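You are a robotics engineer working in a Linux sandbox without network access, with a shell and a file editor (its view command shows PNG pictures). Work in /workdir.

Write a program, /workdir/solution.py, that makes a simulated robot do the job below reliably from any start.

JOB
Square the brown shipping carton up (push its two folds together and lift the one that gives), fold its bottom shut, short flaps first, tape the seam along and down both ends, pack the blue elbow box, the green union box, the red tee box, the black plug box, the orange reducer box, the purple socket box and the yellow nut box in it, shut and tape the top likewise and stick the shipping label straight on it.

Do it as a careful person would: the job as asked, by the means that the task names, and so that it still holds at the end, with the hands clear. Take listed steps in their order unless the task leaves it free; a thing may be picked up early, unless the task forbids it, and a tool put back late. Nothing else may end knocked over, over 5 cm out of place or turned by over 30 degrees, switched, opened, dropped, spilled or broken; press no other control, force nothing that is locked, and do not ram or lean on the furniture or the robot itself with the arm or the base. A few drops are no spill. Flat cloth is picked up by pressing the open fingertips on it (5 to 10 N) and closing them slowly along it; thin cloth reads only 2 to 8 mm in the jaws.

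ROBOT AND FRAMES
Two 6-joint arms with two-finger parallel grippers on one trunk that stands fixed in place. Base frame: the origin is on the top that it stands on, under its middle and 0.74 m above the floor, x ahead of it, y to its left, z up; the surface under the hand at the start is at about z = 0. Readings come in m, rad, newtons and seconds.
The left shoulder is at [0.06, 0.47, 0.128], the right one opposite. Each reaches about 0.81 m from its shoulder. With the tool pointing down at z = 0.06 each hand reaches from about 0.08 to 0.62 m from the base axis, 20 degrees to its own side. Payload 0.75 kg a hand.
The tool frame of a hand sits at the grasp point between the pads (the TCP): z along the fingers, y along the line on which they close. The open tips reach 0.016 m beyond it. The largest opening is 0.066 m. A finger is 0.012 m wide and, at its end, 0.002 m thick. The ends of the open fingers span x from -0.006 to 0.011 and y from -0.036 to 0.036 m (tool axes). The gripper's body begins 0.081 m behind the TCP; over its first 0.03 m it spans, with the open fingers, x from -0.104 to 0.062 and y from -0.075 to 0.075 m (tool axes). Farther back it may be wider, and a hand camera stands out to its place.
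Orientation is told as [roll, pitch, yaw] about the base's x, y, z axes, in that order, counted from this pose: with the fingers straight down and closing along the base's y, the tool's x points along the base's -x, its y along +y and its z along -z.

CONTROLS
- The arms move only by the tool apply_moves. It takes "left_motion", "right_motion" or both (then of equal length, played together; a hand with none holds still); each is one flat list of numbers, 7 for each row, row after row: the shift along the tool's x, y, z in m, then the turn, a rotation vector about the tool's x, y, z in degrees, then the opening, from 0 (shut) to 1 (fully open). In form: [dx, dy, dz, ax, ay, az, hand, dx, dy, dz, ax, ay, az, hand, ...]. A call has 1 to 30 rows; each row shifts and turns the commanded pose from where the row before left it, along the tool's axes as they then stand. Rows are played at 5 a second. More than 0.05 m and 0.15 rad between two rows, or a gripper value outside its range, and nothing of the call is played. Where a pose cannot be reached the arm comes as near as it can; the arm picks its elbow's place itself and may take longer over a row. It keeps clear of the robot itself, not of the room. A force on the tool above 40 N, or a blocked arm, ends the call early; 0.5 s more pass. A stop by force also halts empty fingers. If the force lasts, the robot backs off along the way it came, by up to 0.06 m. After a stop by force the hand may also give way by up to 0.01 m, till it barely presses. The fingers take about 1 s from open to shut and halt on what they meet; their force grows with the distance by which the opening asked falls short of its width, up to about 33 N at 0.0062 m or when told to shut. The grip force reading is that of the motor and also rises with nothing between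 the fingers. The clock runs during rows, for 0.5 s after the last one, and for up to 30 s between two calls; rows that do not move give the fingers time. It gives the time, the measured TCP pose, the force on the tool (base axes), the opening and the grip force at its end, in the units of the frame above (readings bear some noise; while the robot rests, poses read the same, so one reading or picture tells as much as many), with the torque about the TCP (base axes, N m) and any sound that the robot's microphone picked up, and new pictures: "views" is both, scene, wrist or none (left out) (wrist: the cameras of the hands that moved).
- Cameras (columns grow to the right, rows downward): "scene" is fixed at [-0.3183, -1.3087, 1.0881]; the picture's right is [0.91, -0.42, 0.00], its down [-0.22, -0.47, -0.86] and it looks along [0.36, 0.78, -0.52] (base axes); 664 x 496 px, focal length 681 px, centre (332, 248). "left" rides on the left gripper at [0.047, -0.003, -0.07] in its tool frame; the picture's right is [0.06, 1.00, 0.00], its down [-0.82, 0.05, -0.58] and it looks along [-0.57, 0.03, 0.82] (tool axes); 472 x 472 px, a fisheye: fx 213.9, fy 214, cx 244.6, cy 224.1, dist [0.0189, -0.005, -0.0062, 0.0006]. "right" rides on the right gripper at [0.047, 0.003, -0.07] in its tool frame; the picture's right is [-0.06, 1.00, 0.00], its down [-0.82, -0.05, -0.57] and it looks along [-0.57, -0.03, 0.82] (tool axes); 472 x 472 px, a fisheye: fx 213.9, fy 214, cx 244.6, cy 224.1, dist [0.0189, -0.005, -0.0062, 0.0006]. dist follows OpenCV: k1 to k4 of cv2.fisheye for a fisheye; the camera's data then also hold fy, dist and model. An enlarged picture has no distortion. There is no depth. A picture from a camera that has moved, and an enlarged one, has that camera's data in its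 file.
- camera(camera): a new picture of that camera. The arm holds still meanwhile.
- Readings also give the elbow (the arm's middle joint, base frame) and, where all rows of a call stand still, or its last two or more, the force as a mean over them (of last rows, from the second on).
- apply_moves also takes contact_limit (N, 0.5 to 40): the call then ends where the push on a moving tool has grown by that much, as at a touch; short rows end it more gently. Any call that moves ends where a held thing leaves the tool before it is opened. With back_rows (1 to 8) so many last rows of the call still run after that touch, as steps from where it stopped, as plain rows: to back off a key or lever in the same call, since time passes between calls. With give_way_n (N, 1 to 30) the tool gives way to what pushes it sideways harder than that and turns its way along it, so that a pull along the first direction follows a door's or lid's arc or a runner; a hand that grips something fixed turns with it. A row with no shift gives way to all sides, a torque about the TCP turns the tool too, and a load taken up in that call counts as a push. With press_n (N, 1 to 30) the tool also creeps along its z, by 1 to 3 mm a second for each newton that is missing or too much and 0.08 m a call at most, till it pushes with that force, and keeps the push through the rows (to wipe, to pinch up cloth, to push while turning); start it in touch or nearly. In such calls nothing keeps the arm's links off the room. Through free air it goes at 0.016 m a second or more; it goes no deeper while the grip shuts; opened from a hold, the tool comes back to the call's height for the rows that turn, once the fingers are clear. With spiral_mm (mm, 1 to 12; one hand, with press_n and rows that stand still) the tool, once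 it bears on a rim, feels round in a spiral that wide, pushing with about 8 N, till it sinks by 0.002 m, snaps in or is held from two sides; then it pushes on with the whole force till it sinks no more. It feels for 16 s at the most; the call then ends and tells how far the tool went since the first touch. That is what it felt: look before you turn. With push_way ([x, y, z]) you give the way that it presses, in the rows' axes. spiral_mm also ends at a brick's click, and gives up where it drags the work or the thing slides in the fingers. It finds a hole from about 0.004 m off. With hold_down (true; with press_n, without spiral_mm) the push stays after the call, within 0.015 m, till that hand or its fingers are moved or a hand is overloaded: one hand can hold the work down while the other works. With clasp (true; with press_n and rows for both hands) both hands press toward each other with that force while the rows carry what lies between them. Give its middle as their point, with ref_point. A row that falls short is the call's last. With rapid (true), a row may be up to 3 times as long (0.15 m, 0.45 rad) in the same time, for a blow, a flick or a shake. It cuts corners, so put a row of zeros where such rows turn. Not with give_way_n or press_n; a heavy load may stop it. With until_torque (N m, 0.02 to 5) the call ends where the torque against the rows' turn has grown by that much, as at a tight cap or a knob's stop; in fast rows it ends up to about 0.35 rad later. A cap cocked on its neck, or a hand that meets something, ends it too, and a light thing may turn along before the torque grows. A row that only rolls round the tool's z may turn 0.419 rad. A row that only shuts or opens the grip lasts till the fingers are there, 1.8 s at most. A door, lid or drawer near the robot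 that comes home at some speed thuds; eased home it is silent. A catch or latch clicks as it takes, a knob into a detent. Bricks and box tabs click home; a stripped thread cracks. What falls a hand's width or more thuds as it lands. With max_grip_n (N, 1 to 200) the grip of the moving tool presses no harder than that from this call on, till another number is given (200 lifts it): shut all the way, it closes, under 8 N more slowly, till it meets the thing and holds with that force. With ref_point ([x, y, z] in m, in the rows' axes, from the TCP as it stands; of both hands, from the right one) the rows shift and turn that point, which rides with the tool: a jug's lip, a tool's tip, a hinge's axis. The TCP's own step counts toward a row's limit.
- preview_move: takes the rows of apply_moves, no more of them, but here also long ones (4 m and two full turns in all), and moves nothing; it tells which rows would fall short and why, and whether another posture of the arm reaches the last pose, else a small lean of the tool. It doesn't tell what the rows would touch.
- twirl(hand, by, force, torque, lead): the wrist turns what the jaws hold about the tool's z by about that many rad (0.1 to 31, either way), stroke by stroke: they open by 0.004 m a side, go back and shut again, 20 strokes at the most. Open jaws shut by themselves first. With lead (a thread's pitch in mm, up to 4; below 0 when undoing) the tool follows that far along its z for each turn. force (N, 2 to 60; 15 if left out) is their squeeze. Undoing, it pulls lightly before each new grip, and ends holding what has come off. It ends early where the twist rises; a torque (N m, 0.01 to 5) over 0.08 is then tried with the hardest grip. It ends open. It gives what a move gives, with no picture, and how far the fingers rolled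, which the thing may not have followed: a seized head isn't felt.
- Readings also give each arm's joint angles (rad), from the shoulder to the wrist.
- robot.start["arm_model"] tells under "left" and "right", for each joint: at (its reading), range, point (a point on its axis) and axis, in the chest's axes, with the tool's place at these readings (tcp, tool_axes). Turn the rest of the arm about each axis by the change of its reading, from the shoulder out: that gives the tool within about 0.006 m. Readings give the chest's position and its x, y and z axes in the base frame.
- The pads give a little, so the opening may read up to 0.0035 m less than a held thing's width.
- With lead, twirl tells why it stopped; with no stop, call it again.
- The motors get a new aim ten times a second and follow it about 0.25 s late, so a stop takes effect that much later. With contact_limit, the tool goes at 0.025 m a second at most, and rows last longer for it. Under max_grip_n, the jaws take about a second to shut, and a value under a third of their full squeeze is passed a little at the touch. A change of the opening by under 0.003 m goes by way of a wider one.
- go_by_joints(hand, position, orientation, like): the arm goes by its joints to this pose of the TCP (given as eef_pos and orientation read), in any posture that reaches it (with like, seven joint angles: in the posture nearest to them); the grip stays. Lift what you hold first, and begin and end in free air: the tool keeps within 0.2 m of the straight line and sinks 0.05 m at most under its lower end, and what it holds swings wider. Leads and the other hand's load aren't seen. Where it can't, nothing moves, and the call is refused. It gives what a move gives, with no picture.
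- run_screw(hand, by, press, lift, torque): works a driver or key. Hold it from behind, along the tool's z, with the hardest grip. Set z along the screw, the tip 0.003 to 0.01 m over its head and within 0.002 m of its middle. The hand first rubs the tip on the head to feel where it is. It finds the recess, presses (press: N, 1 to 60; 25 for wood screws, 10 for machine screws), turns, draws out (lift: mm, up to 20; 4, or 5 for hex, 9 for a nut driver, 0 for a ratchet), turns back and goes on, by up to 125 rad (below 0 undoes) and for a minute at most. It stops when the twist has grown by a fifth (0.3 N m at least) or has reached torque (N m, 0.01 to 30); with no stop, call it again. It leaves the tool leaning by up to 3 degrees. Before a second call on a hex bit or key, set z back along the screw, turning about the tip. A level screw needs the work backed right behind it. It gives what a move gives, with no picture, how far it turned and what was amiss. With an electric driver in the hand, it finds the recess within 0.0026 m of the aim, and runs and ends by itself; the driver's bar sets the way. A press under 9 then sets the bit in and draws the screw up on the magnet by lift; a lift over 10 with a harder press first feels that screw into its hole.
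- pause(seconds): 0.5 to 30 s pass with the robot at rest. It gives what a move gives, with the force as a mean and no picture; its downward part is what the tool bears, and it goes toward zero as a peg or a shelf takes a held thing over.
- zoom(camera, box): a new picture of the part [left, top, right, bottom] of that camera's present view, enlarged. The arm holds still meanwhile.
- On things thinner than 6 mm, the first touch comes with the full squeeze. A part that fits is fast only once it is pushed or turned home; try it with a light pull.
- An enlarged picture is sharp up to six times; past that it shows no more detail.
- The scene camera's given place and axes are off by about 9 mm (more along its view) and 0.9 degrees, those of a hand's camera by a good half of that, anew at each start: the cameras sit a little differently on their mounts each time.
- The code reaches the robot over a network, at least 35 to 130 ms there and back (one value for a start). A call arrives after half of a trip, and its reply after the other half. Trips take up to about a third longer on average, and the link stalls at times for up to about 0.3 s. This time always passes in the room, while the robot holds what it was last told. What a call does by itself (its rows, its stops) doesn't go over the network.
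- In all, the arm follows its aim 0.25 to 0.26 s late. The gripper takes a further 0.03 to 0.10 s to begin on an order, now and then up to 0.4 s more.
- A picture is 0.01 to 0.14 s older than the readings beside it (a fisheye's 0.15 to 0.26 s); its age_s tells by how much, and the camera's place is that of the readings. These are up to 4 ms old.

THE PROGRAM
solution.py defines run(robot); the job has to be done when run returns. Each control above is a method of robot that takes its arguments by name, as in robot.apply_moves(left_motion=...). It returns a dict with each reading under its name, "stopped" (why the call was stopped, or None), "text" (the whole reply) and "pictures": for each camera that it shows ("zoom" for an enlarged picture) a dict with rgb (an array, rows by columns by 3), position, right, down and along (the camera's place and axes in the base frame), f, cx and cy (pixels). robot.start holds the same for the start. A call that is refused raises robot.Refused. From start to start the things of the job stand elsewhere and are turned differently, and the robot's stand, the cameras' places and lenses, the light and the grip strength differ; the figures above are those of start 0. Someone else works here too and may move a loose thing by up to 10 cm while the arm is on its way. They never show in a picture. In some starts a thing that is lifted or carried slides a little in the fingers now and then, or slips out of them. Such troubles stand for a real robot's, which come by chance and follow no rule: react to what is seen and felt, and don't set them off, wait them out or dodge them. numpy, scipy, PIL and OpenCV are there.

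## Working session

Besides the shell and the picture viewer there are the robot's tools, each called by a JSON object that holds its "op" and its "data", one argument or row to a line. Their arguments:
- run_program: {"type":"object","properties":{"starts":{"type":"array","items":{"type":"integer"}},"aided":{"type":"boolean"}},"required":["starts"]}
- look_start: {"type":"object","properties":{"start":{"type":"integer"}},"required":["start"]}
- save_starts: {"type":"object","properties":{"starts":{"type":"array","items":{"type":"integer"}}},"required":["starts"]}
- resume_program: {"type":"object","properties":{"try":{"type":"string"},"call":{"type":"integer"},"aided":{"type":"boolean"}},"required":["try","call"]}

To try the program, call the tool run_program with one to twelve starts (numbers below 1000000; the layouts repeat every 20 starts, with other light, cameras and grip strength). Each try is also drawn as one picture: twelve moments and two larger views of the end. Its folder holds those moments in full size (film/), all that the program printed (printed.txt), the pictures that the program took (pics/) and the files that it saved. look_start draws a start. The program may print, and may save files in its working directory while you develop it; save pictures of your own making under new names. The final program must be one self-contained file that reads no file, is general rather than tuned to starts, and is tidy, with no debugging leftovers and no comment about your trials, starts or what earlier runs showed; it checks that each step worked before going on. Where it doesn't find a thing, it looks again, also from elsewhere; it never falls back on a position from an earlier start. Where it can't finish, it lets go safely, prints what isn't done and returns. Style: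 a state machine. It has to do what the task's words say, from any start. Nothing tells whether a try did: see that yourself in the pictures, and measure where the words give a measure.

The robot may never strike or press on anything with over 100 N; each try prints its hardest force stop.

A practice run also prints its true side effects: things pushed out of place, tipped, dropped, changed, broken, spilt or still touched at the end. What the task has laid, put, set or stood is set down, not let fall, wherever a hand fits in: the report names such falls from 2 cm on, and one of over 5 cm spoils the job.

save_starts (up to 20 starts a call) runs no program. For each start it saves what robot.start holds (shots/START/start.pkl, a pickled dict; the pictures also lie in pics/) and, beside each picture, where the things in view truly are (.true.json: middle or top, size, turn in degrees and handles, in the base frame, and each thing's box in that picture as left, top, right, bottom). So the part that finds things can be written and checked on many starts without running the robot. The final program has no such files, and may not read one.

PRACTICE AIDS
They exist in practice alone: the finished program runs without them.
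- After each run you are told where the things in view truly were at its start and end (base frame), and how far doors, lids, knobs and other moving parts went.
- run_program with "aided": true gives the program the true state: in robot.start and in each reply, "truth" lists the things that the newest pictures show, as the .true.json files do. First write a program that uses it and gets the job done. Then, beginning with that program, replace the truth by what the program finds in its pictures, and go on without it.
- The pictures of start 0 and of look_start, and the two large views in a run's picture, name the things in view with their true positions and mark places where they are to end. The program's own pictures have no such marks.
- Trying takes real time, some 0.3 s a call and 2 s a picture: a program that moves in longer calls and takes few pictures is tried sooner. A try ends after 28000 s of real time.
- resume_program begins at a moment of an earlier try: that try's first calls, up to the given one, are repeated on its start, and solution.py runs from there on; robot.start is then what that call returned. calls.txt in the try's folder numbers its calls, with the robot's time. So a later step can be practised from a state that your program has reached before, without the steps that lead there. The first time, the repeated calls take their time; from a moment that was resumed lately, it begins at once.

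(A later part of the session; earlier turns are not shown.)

View /workdir/tmp/m1.png

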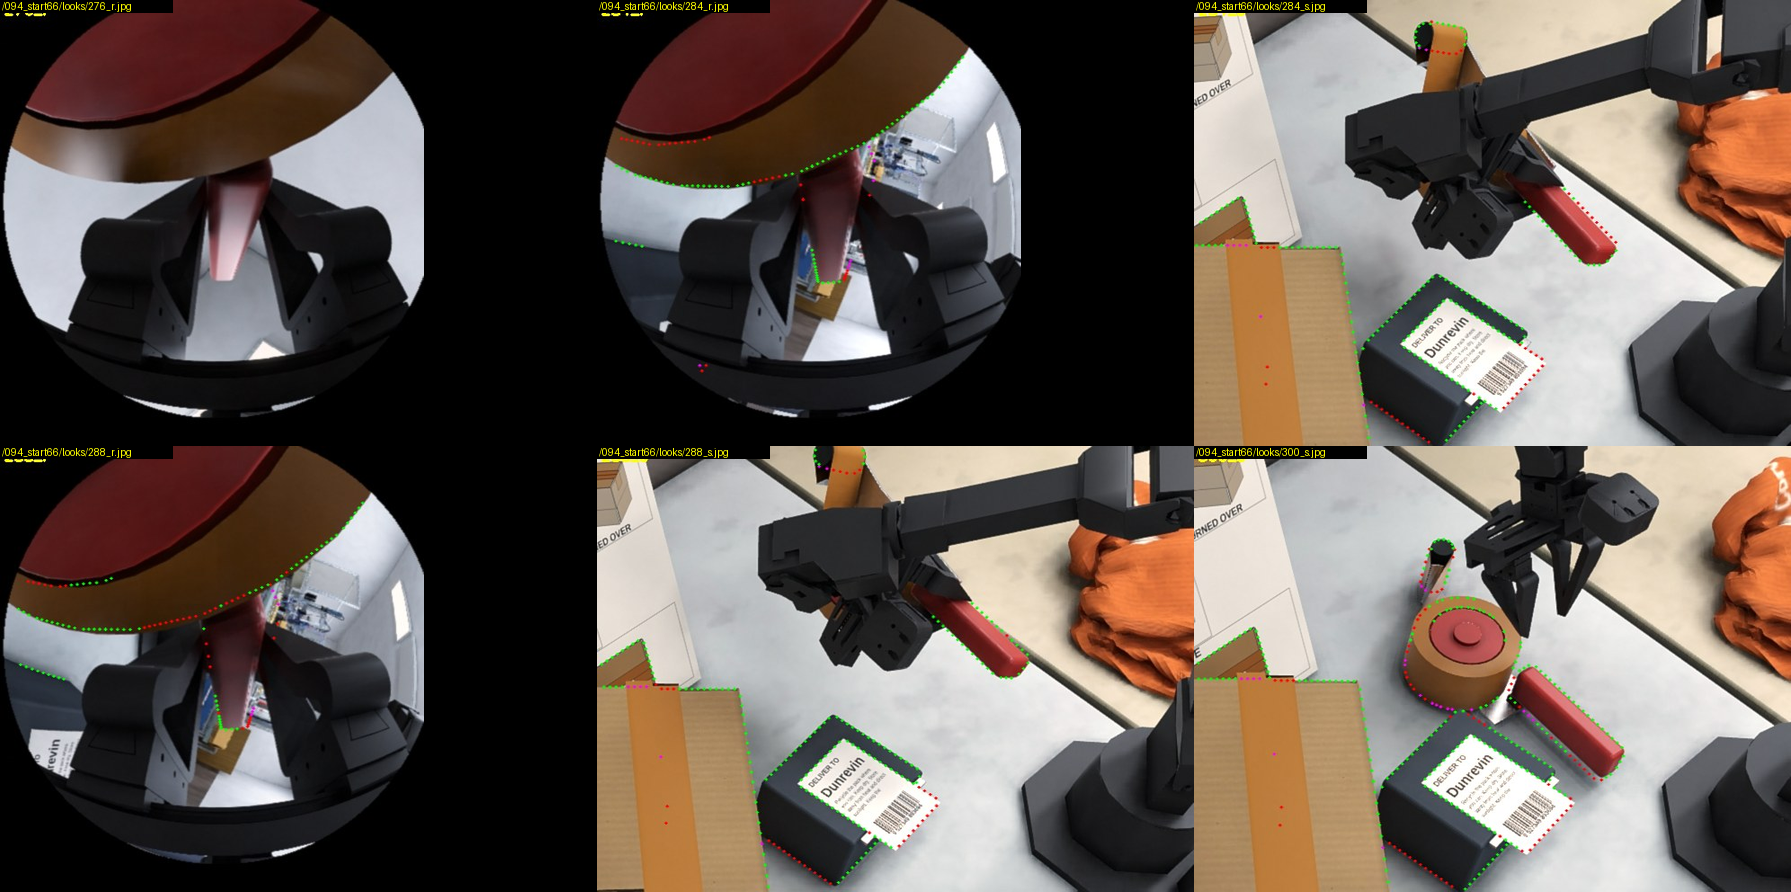

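```bash
cd /workdir && wc -l src/*.py && cat build.sh mk.sh && cat src/m_tape.py
```

```text
   114 src/a_geometry.py
   118 src/b_arm.py
   188 src/c_things.py
   170 src/d_belief.py
   407 src/e_view.py
   433 src/f_arms.py
   248 src/g_eyes.py
   203 src/h_handwork.py
    83 src/i_survey.py
   233 src/j_boxes.py
   267 src/k_squaring.py
   219 src/l_flaps.py
   226 src/m_tape.py
   142 src/n_turning.py
    76 src/o_packing.py
   118 src/p_label.py
   231 src/y_job.py
   199 src/z_dev.py
  3675 total
#!/bin/bash
# build.sh [dev]
cd /workdir
if [ "$1" = dev ]; then (echo "import os; os.environ['OPENBLAS_NUM_THREADS']='1'"; cat src/[a-z]_*.py) > solution.py; else cat src/[a-y]_*.py > solution.py; fi
python3 -m py_compile solution.py && wc -l solution.py
#!/bin/bash
# mk.sh tries : dev build with fewer tries
cd /workdir; ./build.sh dev >/dev/null; sed -i "s/TRIES = [0-9]*/TRIES = ${1:-2}/" solution.py; date
# ---------------------------------------------------------------- taping

GUN_GRIP, GUN_OPENING, LOOSE_GRIP, HANDLE = np.array([-0.054, -0.017, -0.0035]), 0.046, 0.034, 0.024
GUN_IN_HAND = turn(1, 25 * DEG) @ FINGERS_DOWN @ HALF_ROLL
GUN_HELD = as_state(-GUN_IN_HAND.T @ GUN_GRIP, GUN_IN_HAND.T)
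GUN_UPRIGHT = np.column_stack([-Z, X, -Y])
GUN_CORNERS = np.vstack([solid.corners + place for solid, place in zip(MODELS["gun"].solids, MODELS["gun"].places)])
GUN_WAYS = [(abs(turned) / 45 + abs(swivel) / 400, turned, swivel, toward) for turned in (0, 4, -4, 8, -8, 13, -13, 18, -18)
            for swivel, toward in ((0, -90), (0, 90), (-60, -30), (-80, 0), (65, 20))]


def gun_rising(p, G, swivel, toward):
    """Poses of the gun from lying flat to hanging free. Lifted flat it would twist in the pads,
    so it is swivelled to suit the wrist and tipped over while the bench still bears it."""
    swivelled = turn(2, swivel * DEG) @ G
    axis = cross(Z, heading(azimuth_of(swivelled[:, 0]) + toward))
    axes = [turn(2, share * swivel * DEG) @ G for share in (0, 0.33, 0.66, 1)]
    axes += [rot(axis * angle * DEG) @ swivelled for angle in (16, 32, 48, 64)]
    poses = [(p * FLAT + (0.002 - (GUN_CORNERS @ R.T)[:, 2].min()) * Z, R) for R in axes]
    return poses + [(poses[-1][0] + 0.06 * Z, axes[-1])]


class Taping(Folding):
    def gun_grip(self, hand, turned, swivel, toward):
        """Take the lying gun by its handle. Fingers that come askew keep off the roll until the gun lies straight."""
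        p, G = self.belief.pose("gun")
        shy = 0.0005 * max(0, -turned) * X
        first, G = p + G @ (GUN_GRIP - shy), turn(2, turned * DEG) @ G
        point, R = first + G @ shy, G @ GUN_IN_HAND
        return {"hover": [Pose(first - 0.1 * R[:, 2], R, GUN_OPENING)],
                "down": [Pose(first - back * R[:, 2], R, GUN_OPENING) for back in (0.04, 0)],
                "settle": [Pose(point, R, LOOSE_GRIP)],
                "lift": [Pose(p + G @ GUN_GRIP, G @ GUN_IN_HAND, 0.0)
                         for p, G in gun_rising(point - G @ GUN_GRIP, G, swivel, toward)]}

    def pick_gun(self):
        arms, belief = self.arms, self.belief
        self.inspect("gun", ["right"])
        p, G = belief.pose("gun")
        arms.walls[0] = max(arms.walls[0], (p + GUN_CORNERS @ G.T)[:, 0].max() + 0.03)
        lifts = [(cost, self.gun_grip("right", *way)["lift"], way) for cost, *way in GUN_WAYS]
        with belief.supposing():
            belief["gun"][:], belief.holder["gun"] = GUN_HELD, "right"
            choices = arms.rate("right", lifts, Room(arms, "right", other=False), 10, least=0.004)
        script = self.prepare("gun", self.gun_grip, {"right": [(-choice.score, *choice.option[2]) for choice in choices]})
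        if "gun" not in self.dropped and (self.gun_home is None or norm(belief.pose("gun")[0] - self.gun_left_at) > 0.025):
            self.gun_home = belief.pose("gun")
            self.gun_left_at = self.gun_home[0]
        script.run("down", step=0.009, slack=0.009)
        arms.grip(right=0.0)
        for _ in range(3):  # each squeeze turns the handle straighter between the pads, until it gets no thinner
            before = arms.width("right")
            arms.grip(right=LOOSE_GRIP)
            script.run("settle")
            arms.grip(right=0.0)
            if before - arms.width("right") < 0.0003:
                break
        if not HANDLE - 0.006 < arms.width("right") < HANDLE + 0.005:
            arms.grip(right=GUN_OPENING)
            belief.loosen("gun", JUST_FOUND)
            raise Trouble("the gun's handle was missed")
        arms.hold("gun", "right", np.zeros(6))
        belief.set("gun", GUN_HELD, [0.003, 0.0005, 0.002, 0.004, 0.01, 0.01])
        script.run("lift", step=0.012)

    def doubt_gun(self, angle):
        """The gun can pivot between the pads."""
        state = self.belief["gun"]
        self.belief.loosen("gun", [0.002, 0, 0.002])
        self.belief.stretch("gun", np.r_[cross(Y, state[:3]), 0, 0, 1] * angle * DEG)

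    def gun_return(self, hand, turned, swivel, toward, righted):
        """The way back down. A gun that has pivoted in the fingers can be left for the bench to turn straight."""
        state, down = self.belief["gun"], []
        pivot = rotvec(attitude(GUN_HELD) @ attitude(state).T)[1]
        corners = state[:3] + GUN_CORNERS @ attitude(state).T
        way = gun_rising(self.gun_home[0], turn(2, turned * DEG) @ self.gun_home[1], swivel, toward)
        for spared, pose in zip((0, 0, 0, 0, 0.2, 0.5, 0.8, 1), way):
            p, R, _ = self.holding("gun", *pose)
            R = R @ turn(1, -righted * pivot)
            down.insert(0, Pose(p + spared * max(0, -(p + corners @ R.T)[:, 2].min()) * Z, R, 0.0))
        opened = down[-1]._replace(opening=GUN_OPENING)
        return {"hover": [shifted(down[0], 0.06 * Z)], "down": down, "open": [opened] * 2,
                "leave": [shifted(opened, -0.1 * opened.R[:, 2])]}

    def put_gun_back(self):
        belief = self.belief
        self.doubt_gun(8)
        self.glance("gun", ["right"])
        self.doubt_gun(4)
        ways = [(1.5 * cost + 0.1 * righted, *way, righted) for cost, *way in GUN_WAYS for righted in (0, 0.5, 1)]
        script = self.prepare("gun", self.gun_return, {"right": ways})
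        script.run("down", step=0.012)
        belief.let_go("gun", JUST_FOUND)
        self.dropped.add("gun")
        belief.set("gun", as_state(self.gun_home[0], turn(2, script.variants["right"][0] * DEG) @ self.gun_home[1]), JUST_FOUND)
        script.run("open", "leave", step=0.02)
        if not self.glance("gun", ["right"]).confirms("gun"):
            self.inspect("gun", ["right"])
        self.gun_left_at = belief.pose("gun")[0]
        self.dropped.discard("gun")

    def gun_is_home(self):
        p, G = self.belief.pose("gun")
        return norm(p - self.gun_home[0]) < 0.035 and norm(rotvec(G @ self.gun_home[1].T)) < 25 * DEG

    def gun_stroke(self, twist):
        """The roller runs up the far end, along the seam and down the near end. It hops the edges, on which it would
        catch. Against the ends the gun gives in the fingers, so there the hand is twisted further to press it on."""
        site, hop = self.site("left"), self.edge_hop

        def at(s, z, tilt=0, twist=0):
            w = 0.002 + 0.005 * ramp(s, -0.08, -0.13)
            G = site.R @ turn(2, 1.5 * DEG * (s > END)) @ turn(1, -tilt * DEG) @ GUN_UPRIGHT
            pose = self.holding("gun", site.top(s, w, ROLLER_RADIUS + 0.001 + z) - G @ ROLLER, G)
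            return pose._replace(R=rot(site.R[:, 1] * twist * DEG) @ pose.R)

        return {"hover": [at(0.17, 0.06)], "hold": [], "lower": [at(0.15, 0, 6), at(0.141, -0.052, 14)],
                "touch": [at(0.12, -0.052, 14)], "stick": [at(0.12, -0.052, 14, twist), at(0.12, -0.049, 14, twist)],
                "climb": [at(0.12, -0.048, 14, twist + 2), at(0.12, 0.002 - hop, 14, twist + 5), at(0.114, 0.014, 5)],
                "edge": [at(END - hop + 0.002, 0.015), at(END - hop, -0.012), at(0.075, -0.012)], "aside": [],
                "along": [at(-0.08, -0.012)], "anchor": [], "over": [at(-0.103, -0.012, 12), at(-0.118, -0.012, 18)],
                "tilt": [at(-0.132, -0.008, 26), at(-0.146, -0.008, 36)],
                "meet": [at(-0.134, -0.011, 49), at(-0.122, -0.014, 52)],
                "down": [at(-0.122, -0.014, 52, -twist - 4), at(-0.122, -0.046, 52, -twist - 4)],
                "off": [at(-0.132, -0.03, 47, -twist / 2)],
                "tear": [at(-0.15, 0.04, 25), at(-0.11, 0.08, 6)], "leave": [at(-0.06, 0.09)]}

    def steadying(self, flip, azimuth, aside, pitch):
        """The left hand first holds the flaps shut, and then the carton down."""
        site = self.site("left")
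        first = np.clip(self.folds()[0].min(), 42, 90)

        def across(fold, lift=0.0):
            inward, up = swung(fold, 0.055, 0.003)
            return tip_pose(site.by_long(HALF, up + lift + 0.005, 0), site.axes(azimuth, 60, 180 * flip),
                            min(FULL_OPENING, 2 * (HALF - inward) - 0.003))

        def beside(z, out=0.0):
            return tip_pose(site.top(0.02, 0.058 + out, z), site.axes(aside, pitch, 180 * flip), 0.0)

        return {"hover": [across(first, 0.05)],
                "hold": [across(first, 0.01), across(first), across((first + 90) / 2), across(90), across(90, -0.012)],
                "aside": [across(90, 0.02), across(90, 0.06), beside(0.06, 0.025)],
                "anchor": [beside(0.02), beside(-0.013)], "leave": [beside(0.06, 0.025)]}

    def stroking(self, hand, *variant):
        return self.gun_stroke(*variant) if hand == "right" else self.steadying(*variant)

    STROKES = {"right": [(0, 14)],
               "left": [(abs(azimuth) / 150 + abs(aside + 50) / 150 + (pitch - 45) / 150, flip, azimuth, aside, pitch)
                        for flip in (0, 1) for azimuth in (0, -12) for aside in (-50, -65, -35) for pitch in (45, 57)]}

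    def tape(self):
        """One strip. The sound of the unwinding tape tells that it has taken."""
        arms = self.arms
        self.doubt_gun(8)
        script = self.prepare("carton", self.stroking, self.STROKES, UPPER_FLAPS)
        if "gun" in self.eyes.unsure:
            raise Trouble("the gun does not sit in the fingers as it should")
        self.expect_flaps(90, 90, 89, doubt=1, shift=0.006)
        script.run("hold", step=0.01, slack=0.02)
        script.run("lower", step=0.02, slack=0.015)
        arms.heard = ""
        script.run("touch", step=0.008)
        for twist in range(6, 27, 4):
            script.stages["right"] = self.gun_stroke(twist)
            script.run("stick")
            if "rip" in arms.heard:
                break
        else:
            script.run("touch", "lower", "hover", step=0.016)
            raise Trouble("the tape did not take on the far end")
        script.run("climb", step=0.008)
        self.eyes.sealed, self.eyes.doubts = True, []
        self.doubt_gun(6)
        self.glance("gun", ["right"])
        script.stages["right"] = self.gun_stroke(twist)
        arms.heard = ""
        script.run("edge", step=0.008)
        if "snap" in arms.heard:  # the strip has parted there, so the next one is to hop the edge more closely
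            self.edge_hop = max(0.003, self.edge_hop - 0.004)
        script.run("aside", step=0.02)
        script.run("along", "anchor", "over", "tilt", step=0.008)
        for more in (0, 5, 10):
            script.stages["right"] = self.gun_stroke(twist + more)
            arms.heard = ""
            script.run("meet", "down", "off", step=0.008)
            if "rip" in arms.heard:
                break
        script.run("tear", "leave", step=0.016)

    def tape_cover(self, views):
        """The shares of the seam, and of a tail down either end, on which the pictures show tape."""
        site, covers = self.site("left"), []
        lines = [(Z, [site.top(s, 0) for s in np.linspace(-0.1, 0.1, 21)])]
        lines += [(end * site.R[:, 0], [site.top(end * (END + CARD / 2), 0, -z) for z in np.linspace(0.012, 0.038, 7)])
                  for end in (1, -1)]
        for normal, line in lines:
            points = np.array(line)[:, None] + np.array([-0.04, -0.011, 0.011, 0.04])[:, None] * site.R[:, 1]
            taped = np.zeros(len(line), bool)
            for view in views:
                pixels = view.pixels(points)
                rgb = view.sample(pixels)
                seen = (view.shows(pixels) & (unit(view.p - points) @ normal > 0.25) & (robot_likeness(rgb) < 0.5)).all(axis=1)
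                tint = np.log(rgb[..., 0] + 0.02) - np.log(rgb[..., 2] + 0.02)
                taped |= seen & (np.abs(tint[:, [1, 2]] - tint[:, [0, 3]]).min(axis=1) > 0.17)
            covers.append(taped.mean())
        return covers

    def tape_holds(self):
        """Look at the carton from both ends: does tape run all along the seam and down the ends?"""
        options = {}
        for h in HANDS:
            site = self.site(h)
            options[h] = [(abs(aside) / 120 + abs(pitch - 45) / 80 + abs(distance - 0.22) * 4,
                           [vantage(site.top(-END, 0), azimuth_of(site.R[:, 0]) + aside, pitch, distance)])
                          for aside in (0, 20, -20, 40, -40) for pitch in (45, 35, 55) for distance in (0.22, 0.17)]
        self.go(self.arms.choose(options, other=False))
        views = [self.eyes.look(h) for h in HANDS] + [self.eyes.close_up(self.belief.pose("carton")[0], 0.24)]
        if not self.eyes.study(views).confirms("carton"):
            self.eyes.sealed = False
            raise Trouble("the carton is not as expected")
        return min(self.tape_cover(views)) > 0.84
```

```bash
cd /workdir && cat src/o_packing.py && cat dev/ed.py
```

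```text
# ---------------------------------------------------------------- packing

SLOTS = [(s, w) for w in (-0.033, 0.033) for s in (0.028, -0.028)]


class Packing(Turning):
    def in_carton(self, name):
        return name not in self.belief.holder and name not in self.eyes.unsure and self.eyes.over_carton(self.belief.pose(name)[0])

    def level_at(self, s, w):
        """The height of what lies in the carton under a box that is set down here."""
        site = self.site("left")
        points = site.point(s, w, 0) * FLAT + rim(0.03, 0.046, 1.0, 3) @ site.R.T
        solids = self.belief.solids(self.packed)
        return max([CARTON_FLOOR] + [1 - cast(point, -Z[None], solids)[0][0] for point in points if solids])

    def packing(self, hand, name, slot, floor, lean, nod, righted):
        """Boxes go in across the seam, with the hand's camera over the nearer long wall. The hand may lean
        along the seam, to pass between the short flaps, and nod, to keep its camera off the long one."""
        site, (s, w) = self.site("left"), slot
        down = frame(-Z, np.sign(w) * site.R[:, 0])
        held = down @ attitude(self.belief[name])
        _, narrow, level = stance(held)
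        level = turn(2, wrap(azimuth_of(site.R[:, 0]) - azimuth_of(level[:, narrow]), 180) * DEG) @ level
        spot = site.point(s, w, 0) * FLAT
        R = rot(site.R @ [nod * np.sign(w), -lean, 0] * DEG) @ rot(righted * rotvec(level @ held.T)) @ held
        place = self.holding(name, spot + (floor + np.abs(R[2]) @ BOX_SIZE / 2 + 0.003) * Z, R)
        opened = min(FULL_OPENING, self.arms.width(hand) + 0.012)
        outward = cross(unit((spot - SHOULDER[hand]) * FLAT), Z) * DEG
        hover = Pose(site.middle * FLAT + 0.235 * Z, rot((26 - lean / 2) * outward) @ place.R, 0.0)
        above = Pose(place.p * FLAT + 0.145 * Z, rot((8 - lean / 4) * outward) @ place.R, 0.0)
        near = [Pose(place.p * FLAT + max(z, place.p[2] + 0.02) * Z, place.R, 0.0) for z in (0.105, 0.06)]
        return {"hover": [hover], "above": [above, *near], "down": [place], "open": [place._replace(opening=opened)] * 2,
                "leave": [pose._replace(opening=opened) for pose in (near[0], above, hover)]}

    @staticmethod
    def packings(name, slots, floors, rightings=(1, 0.5, 0)):
        return {"left": [(20 * (floor - min(floors)) + 0.02 * k + np.hypot(lean, nod) / 45 + 0.5 * (1 - righted),
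                          name, slot, floor, lean, nod, righted)
                         for k, (slot, floor) in enumerate(zip(slots, floors)) if floor < min(floors) + 0.02
                         for lean in ((0, 5, 10, 15) if slot[0] > 0 else (-8, -4, 0, 4))
                         for nod in (0, 3, 6) for righted in rightings]}

    def ease_of_packing(self):
        """The planner's score for the least handy slot, with a box held squarely."""
        belief = self.belief
        belief.absent.update(BOXES[1:])
        belief[BOXES[0]][:], belief.holder[BOXES[0]] = [OFF_CENTRE / 2, 0, BOX_SIZE[2] / 2 - 0.002, 0, np.pi, 0], "left"
        return min(self.score(self.packing, self.packings(BOXES[0], [slot], [CARTON_FLOOR], [1]), touch=["carton"]) for slot in SLOTS)

    def pack_box(self, name):
        belief = self.belief
        if name not in belief.holder:
            if name in self.eyes.unsure:
                return self.inspect(name, ["left"])
            if not self.can_grip(name):
                return self.take_box_aside(name, self.carton_plots())
            self.pick_box(name)
        belief.loosen(name, IN_HAND * [1, 0.2, 1, 0.3, 0.3, 3])
        variants = self.packings(name, SLOTS, [self.level_at(*slot) for slot in SLOTS])
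        script = self.prepare("carton", self.packing, variants, touch=["carton", *self.packed])
        script.run("above", step=0.02, slack=0.02)
        script.run("down", step=0.012, slack=0.02)
        self.set_free(name, script.variants["left"][2])
        script.run("open", "leave", step=0.025)
        view = self.eyes.look("left")
        if self.eyes.study([view]).confirms(name) or self.eyes.glimpses(name, view):
            self.eyes.unsure.discard(name)
        else:
            self.inspect(name, ["left"], pitch=80)

    def carton_plots(self):
        state = self.belief["carton"]
        return [plot(state, state[3], LENGTH + 0.14, WIDTH + 0.24)]


def sub(f,a,b,n=1):
    f='/workdir/'+(f if '/' in f else 'src/'+f+'.py'); s=open(f).read(); assert a in s,(f,a[:60]); open(f,'w').write(s.replace(a,b,n))
```

```bash
cd /workdir && cat src/g_eyes.py
```

```text
# ---------------------------------------------------------------- finding and following the things

UNMOVED = np.array([0.0003, 0.0003, 0, 0.2 * DEG, 0, 0])
JUST_FOUND = np.array([0.007, 0.007, 0.0004, 7 * DEG, 0.002, 0.002])
IN_PADS = np.array([0.005, 0.0007, 0.005, 0.6 * DEG, 0.6 * DEG, 4 * DEG])
FOLDED_FLAT, FLAT_LEVEL = 2 * DEG, 0.0066
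BOX_STANCES = ((BOX_SIZE[2] / 2, 0, 0), (BOX_SIZE[1] / 2, 90 * DEG, 0), (BOX_SIZE[0] / 2, 0, 89.5 * DEG))


def lying_carton(middle, yaw, skew):
    """The state of the carton on its front wall, with the flaps straight."""
    level = CARD + WIDTH / 2 * np.sin(skew)
    return np.r_[middle[:2], level, yaw, 90 * DEG, 0, skew, np.zeros(8)]


def framed_prints(view, height):
    """Middle and direction of the white patches in a black frame that, at this height, are the size of a box's print."""
    found, white = [], view.rgb.min(axis=2)
    for level in (0.45, 0.7):
        _, patches, stats, _ = cv2.connectedComponentsWithStats((white > level).astype(np.uint8), connectivity=4)
        for k in np.flatnonzero((stats[:, cv2.CC_STAT_AREA] > 50) & (stats[:, cv2.CC_STAT_AREA] < 20000)):
            patch = (patches == k).astype(np.uint8)
            rays = view.rays(cv2.convexHull(cv2.findNonZero(patch))[:, 0])
            if rays[:, 2].max() < -0.3 and view.p[2] > height:
                corners = view.p + rays * (height - view.p[2]) / rays[:, 2:]
                middle, size, angle = cv2.minAreaRect(corners[:, :2].astype(np.float32))
                surround = view.rgb[cv2.dilate(patch, np.ones((5, 5), np.uint8)) > patch]
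                if (0.038 < max(size) < 0.066 and 0.015 < min(size) < 0.032 and np.ptp(surround, axis=1).mean() < 0.14
                        and all(norm(middle - other) > 0.006 for other, _ in found)):
                    found.append((np.array(middle), (angle + 90 * (size[0] < size[1])) * DEG))
    return found


class Eyes:
    """Takes pictures and keeps the estimate in step with them."""

    def __init__(self, robot, arms):
        self.robot, self.arms, self.belief = robot, arms, arms.belief
        self.white, self.whole = {}, {}
        self.tumbled, self.unsure, self.doubts = set(), set(), []
        self.stowed, self.floors, self.sealed = [], (0,), False

    def view(self, camera, picture):
        if camera != "scene" and picture.get("model") == "fisheye":
            self.arms.settle(camera, picture)
        balls = np.vstack([self.arms.balls(h)[:ARM_BALLS - 1 if h == camera else LOAD.start] for h in HANDS])
        view = View(picture, camera, self.belief, balls, self.white.get(camera))
        self.white[camera] = view.white
        self.whole.setdefault(camera, view)
        return view

    def look(self, camera):
        return self.view(camera, self.robot.camera(camera=camera)["pictures"][camera])

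    def close_up(self, point, radius, camera="scene"):
        """An enlarged picture of a ball of space."""
        whole = self.whole[camera]
        whole.place()
        half = np.minimum(whole.focal[0] * radius / norm(point - whole.p), whole.size[1] / 2) * whole.size / whole.size[1]
        centre = np.clip(whole.pixels(np.asarray(point, float)), half, whole.size - half)
        box = np.round(np.r_[centre - half, centre + half]).astype(int).tolist()
        return self.view(camera, self.robot.zoom(camera=camera, box=box)["pictures"]["zoom"])

    def study(self, views, fingers=False, guesses=()):
        """Refine the whole estimate. What is not where it should be is searched for in the same pictures."""
        belief = self.belief
        names = [n for n in belief.things() if n in THINGS or fingers and n.split()[0] in [v.camera for v in views]]
        for name in names:
            if name in THINGS and name != "leaflet":
                belief.loosen(name, UNMOVED)
        before = belief.snapshot()
        match = fit_edges(views, names)
        lost = [n for n in names if match.denies(n) or n == "carton" and (guesses or match.flaws(n))
                or n == "gun" and {0, 1} & set(match.flaws(n))]
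        lost = [n for n in lost if n in THINGS and n not in self.stowed]
        doubted = [n for n in BOXES if match.doubts(n) and n not in (*lost, *self.stowed, *belief.holder)]
        if lost or doubted:
            belief.restore(before)
            for name in doubted:
                self.seek(name, views)
            for name in lost:
                if not (self.seek_carton(views, guesses) if name == "carton" else self.seek(name, views)):
                    names.remove(name)
                    self.unsure.add(name)
            match = fit_edges(views, names) if names else Match()
        self.unsure -= {name for name in names if match.confirms(name)}
        if match.confirms("carton"):
            self.doubts = []
        return match

    def trial(self, name, state, spread, views, alone=False):
        """How well a thing's outline can be fitted from one starting state; the estimate stays as it is."""
        belief = self.belief
        with belief.supposing():
            if alone:
                belief.cov[:] = 0
            belief.set(name, state, spread)
            match = fit_edges(views, [name], rounds=3)
            fitted = belief[name].copy()
        for view in views:
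            view.place()
        seen, matched = match.tally(name)
        unmistakable = name != "black" or match.confirms(name, 1, least=7) or matched > 0.8 * (match.name == name).sum() > 15
        return Trial(matched - 0.8 * (seen - matched), match.confirms(name) and unmistakable, fitted)

    def over_carton(self, point):
        p, R = self.belief.pose("carton")
        return (np.abs((point - p) @ R)[:2] < (LENGTH / 2, WIDTH / 2)).all()

    def glimpses(self, name, view):
        """Whether a box's colour shows where the box should be; the black one has its print instead."""
        p, R = self.belief.pose(name)
        top = p + np.abs(R[2]) @ BOX_SIZE / 2 * Z
        if name == "black":
            return any(norm(middle - p[:2]) < 0.025 for middle, _ in framed_prints(view, top[2]))
        grid = np.linspace(-0.035, 0.035, 25)
        pixels = view.pixels(top + np.array([[(x, y, 0) for x in grid] for y in grid]))
        return likeness(view.sample(pixels), name).mean() > 0.1

    def guesses(self, name, colours):
        """States in which a thing would explain a patch of its colour."""
        if name in BOXES:
            stances = BOX_STANCES if name in self.tumbled else BOX_STANCES[:1]
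            return [[(*p[:2], floor + z, yaw, roll, pitch) for z, roll, pitch in stances for yaw in np.arange(4) * np.pi / 4]
                    for floor in self.floors for p, area in colours.patches(name, floor + 0.022)
                    if 0.0005 < area < 0.007 and self.may_lie(name, p) and (floor == 0 or self.over_carton(p))]
        if name == "carton":
            return [[lying_carton(p, yaw * DEG, FOLDED_FLAT) for yaw in (-120, -90, -60)]
                    for p, area in colours.patches("card", FLAT_LEVEL) if area > 0.008]
        if name == "feeder":
            return [[(*p[:2], FEEDER_SIZE[2] / 2, yaw * DEG, 0, 0) for yaw in (-130, -90, -50)]
                    for p, area in colours.patches("slate", 0.04) if 0.002 < area < 0.03]
        if name == "gun":
            turns = itertools.product(range(0, 360, 40), (0, 180)) if name in self.tumbled else [(-35, 0), (0, 0), (35, 0)]
            states = [np.array([0, 0, GUN_WIDTH / 2, yaw * DEG, roll * DEG, 0]) for yaw, roll in turns]
            return [[state + np.r_[(p - attitude(state) @ ROLL) * FLAT, 0, 0, 0] for state in states]
                    for p, area in colours.patches("tape", 0.035) if 0.002 < area < 0.016]
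        if name == "leaflet":
            return [[(x, y, 0, 0, 0, 30 * DEG) for x in (0.46, 0.54)] for y in (-0.03, 0.04, 0.11)]
        return []

    def by_print(self, view):
        """States in which the black box would explain a white patch; it has no colour to be found by."""
        states = []
        for top in np.add(self.floors, BOX_SIZE[2]):
            for middle, yaw in framed_prints(view, top):
                states += [np.r_[np.r_[middle, top] - turn(2, a) @ PRINT_AT, a, 0, 0] for a in (yaw, yaw + np.pi)]
        if "black" in self.belief:
            states += [self.belief["black"] + a * np.eye(6)[3] for a in (0, np.pi)]
        return [state for state in states if self.may_lie("black", state[:3])]

    def may_lie(self, name, p):
        """A box lies on the bench, in the carton or on a box in it, and not where another one is."""
        others = [p - self.belief.pose(n)[0] for n in BOXES if n != name and n in self.belief and n not in self.unsure]
        borne = p[2] < 0.05 or self.over_carton(p) and any(norm(away[:2]) < 0.04 for away in others)
        return borne and p[1] > -0.2 and all(norm(away) > 0.03 for away in others)

    def seek(self, name, views):
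        """Search each picture for a thing that rests on the bench. Tells whether it was found."""
        belief = self.belief
        if name in belief.holder:
            return self.seek_held(name, views)
        if name not in THINGS:
            return False
        reach = {"carton": 0.09, "feeder": 0.05, "leaflet": 0.045}.get(name, 0.02)
        swing = (8 if name == "leaflet" else 22) * DEG
        spread = np.r_[JUST_FOUND, 0.002, np.full(8, 0.004)] if name == "carton" else JUST_FOUND
        anywhere = name not in belief or name in self.unsure or name in self.tumbled
        trials = []
        for view in views:
            colours = ColourMap(view, name)
            groups = [group for group in self.guesses(name, colours) if anywhere or norm(group[0][:2] - belief[name][:2]) < 0.18]
            found = [best_by_colour([colours], group, reach, swing) for group in groups[:8]]
            turns = range(0, 360 if name == "black" else 180 if name in BOXES else 1, 45)
            starts = [state + turned * DEG * np.eye(len(state))[3]
                      for state, support, _ in sorted(found, key=lambda f: -f[1] * f[2])[:2]
                      if support > (0.1 if name == "leaflet" else 0.35) for turned in turns]
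            if name == "black":
                starts += [state for state in self.by_print(view) if anywhere or norm(state[:2] - belief[name][:2]) < 0.18]
            elif name in BOXES and name in belief:
                starts.append(belief[name].copy())
            trials += [(self.trial(name, state, spread, [view], alone=True), view) for state in starts]
        trials = [(trial, view) for trial, view in trials if trial.good]
        if trials:
            best, view = max(trials, key=lambda pair: pair[0].score)
            belief.set(name, best.state, spread)
            belief.tie(name, view.p, view.twists())
        return bool(trials)

    def seek_held(self, name, views):
        """A held thing can pivot about the line between the pads, and slide across it."""
        p, R = self.belief[name][:3].copy(), attitude(self.belief[name])
        for slides in ([0 * Z], [0.012 * Z, 0.024 * Z, 0.014 * X, -0.014 * X, 0.018 * (Z + X), 0.018 * (Z - X)]):
            starts = [as_state(pivot @ p + slide, pivot @ R) for slide in slides for pivot in turn(1, np.arange(-56, 41, 8) * DEG)]
            best = max((self.trial(name, state, IN_PADS, views) for state in starts), key=lambda t: t.score)
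            if best.good:
                self.belief.set(name, best.state, IN_PADS)
                return True
        return False

    def seek_carton(self, views, guesses):
        """Search round the carton's expected state and some others, then for the flaps that do not fit."""
        belief = self.belief
        spread = np.maximum(belief.spread("carton"), np.r_[0.008, 0.008, 0, 4 * DEG, np.zeros(11)])
        starts = [belief["carton"].copy(), *guesses, *self.doubts]
        trials = [self.trial("carton", state, spread, views) for state in starts]
        for turned in (0, 40, -40) if "carton" in self.unsure else (0,):
            if not max(trials, key=lambda t: t.score).good:
                maps, spin = [ColourMap(view, "carton") for view in views], turned * DEG * np.eye(len(spread))[3]
                moved = [best_by_colour(maps, [state + spin], 0.09, 25 * DEG)[0] for state in starts]
                trials += [self.trial("carton", state, spread, views) for state in moved]
        best = max(trials, key=lambda t: t.score)
        before = belief.snapshot()
        belief.set("carton", best.state, spread)
        if belief["carton"][SKEW] > 45 * DEG and abs(belief["carton"][4]) < 20 * DEG and not self.sealed:
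            for flap in (FRONT, BACK, RIGHT, LEFT):
                self.seek_flap(views, flap)
            best = self.trial("carton", belief["carton"].copy(), belief.spread("carton"), views)
        if not best.good:
            belief.restore(before)
        return best.good

    def seek_flap(self, views, flap):
        """Try an upper flap at every angle, and take the best if it is clearly better than the expected one."""
        state = self.belief["carton"]

        def support(angle):
            state[UPPER + flap], total = angle, 0.0
            for view in views:
                outline = Outline(view, ["carton"], only=4 + flap)
                if len(outline.point):
                    offsets, strength, hidden = outline.search(8)
                    near = np.abs(offsets) < 1 + 0.003 * view.focal[0] / outline.dist[:, None]
                    met = ((strength > 0.15) & near).any(axis=1)
                    total += met.sum() - 0.7 * (~met & ~hidden & ~outline.alike).sum()
            return total

        expected = state[UPPER + flap]
        angles = np.r_[expected, np.arange(-70, 96, 5) * DEG]
        scores = np.array([support(angle) for angle in angles])
        state[UPPER + flap] = expected
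        if scores.max() > max(scores[0], 0) + 8:
            self.belief.set("carton", [angles[scores.argmax()]], [4 * DEG], first=UPPER + flap)


Trial = collections.namedtuple("Trial", "score good state")
```

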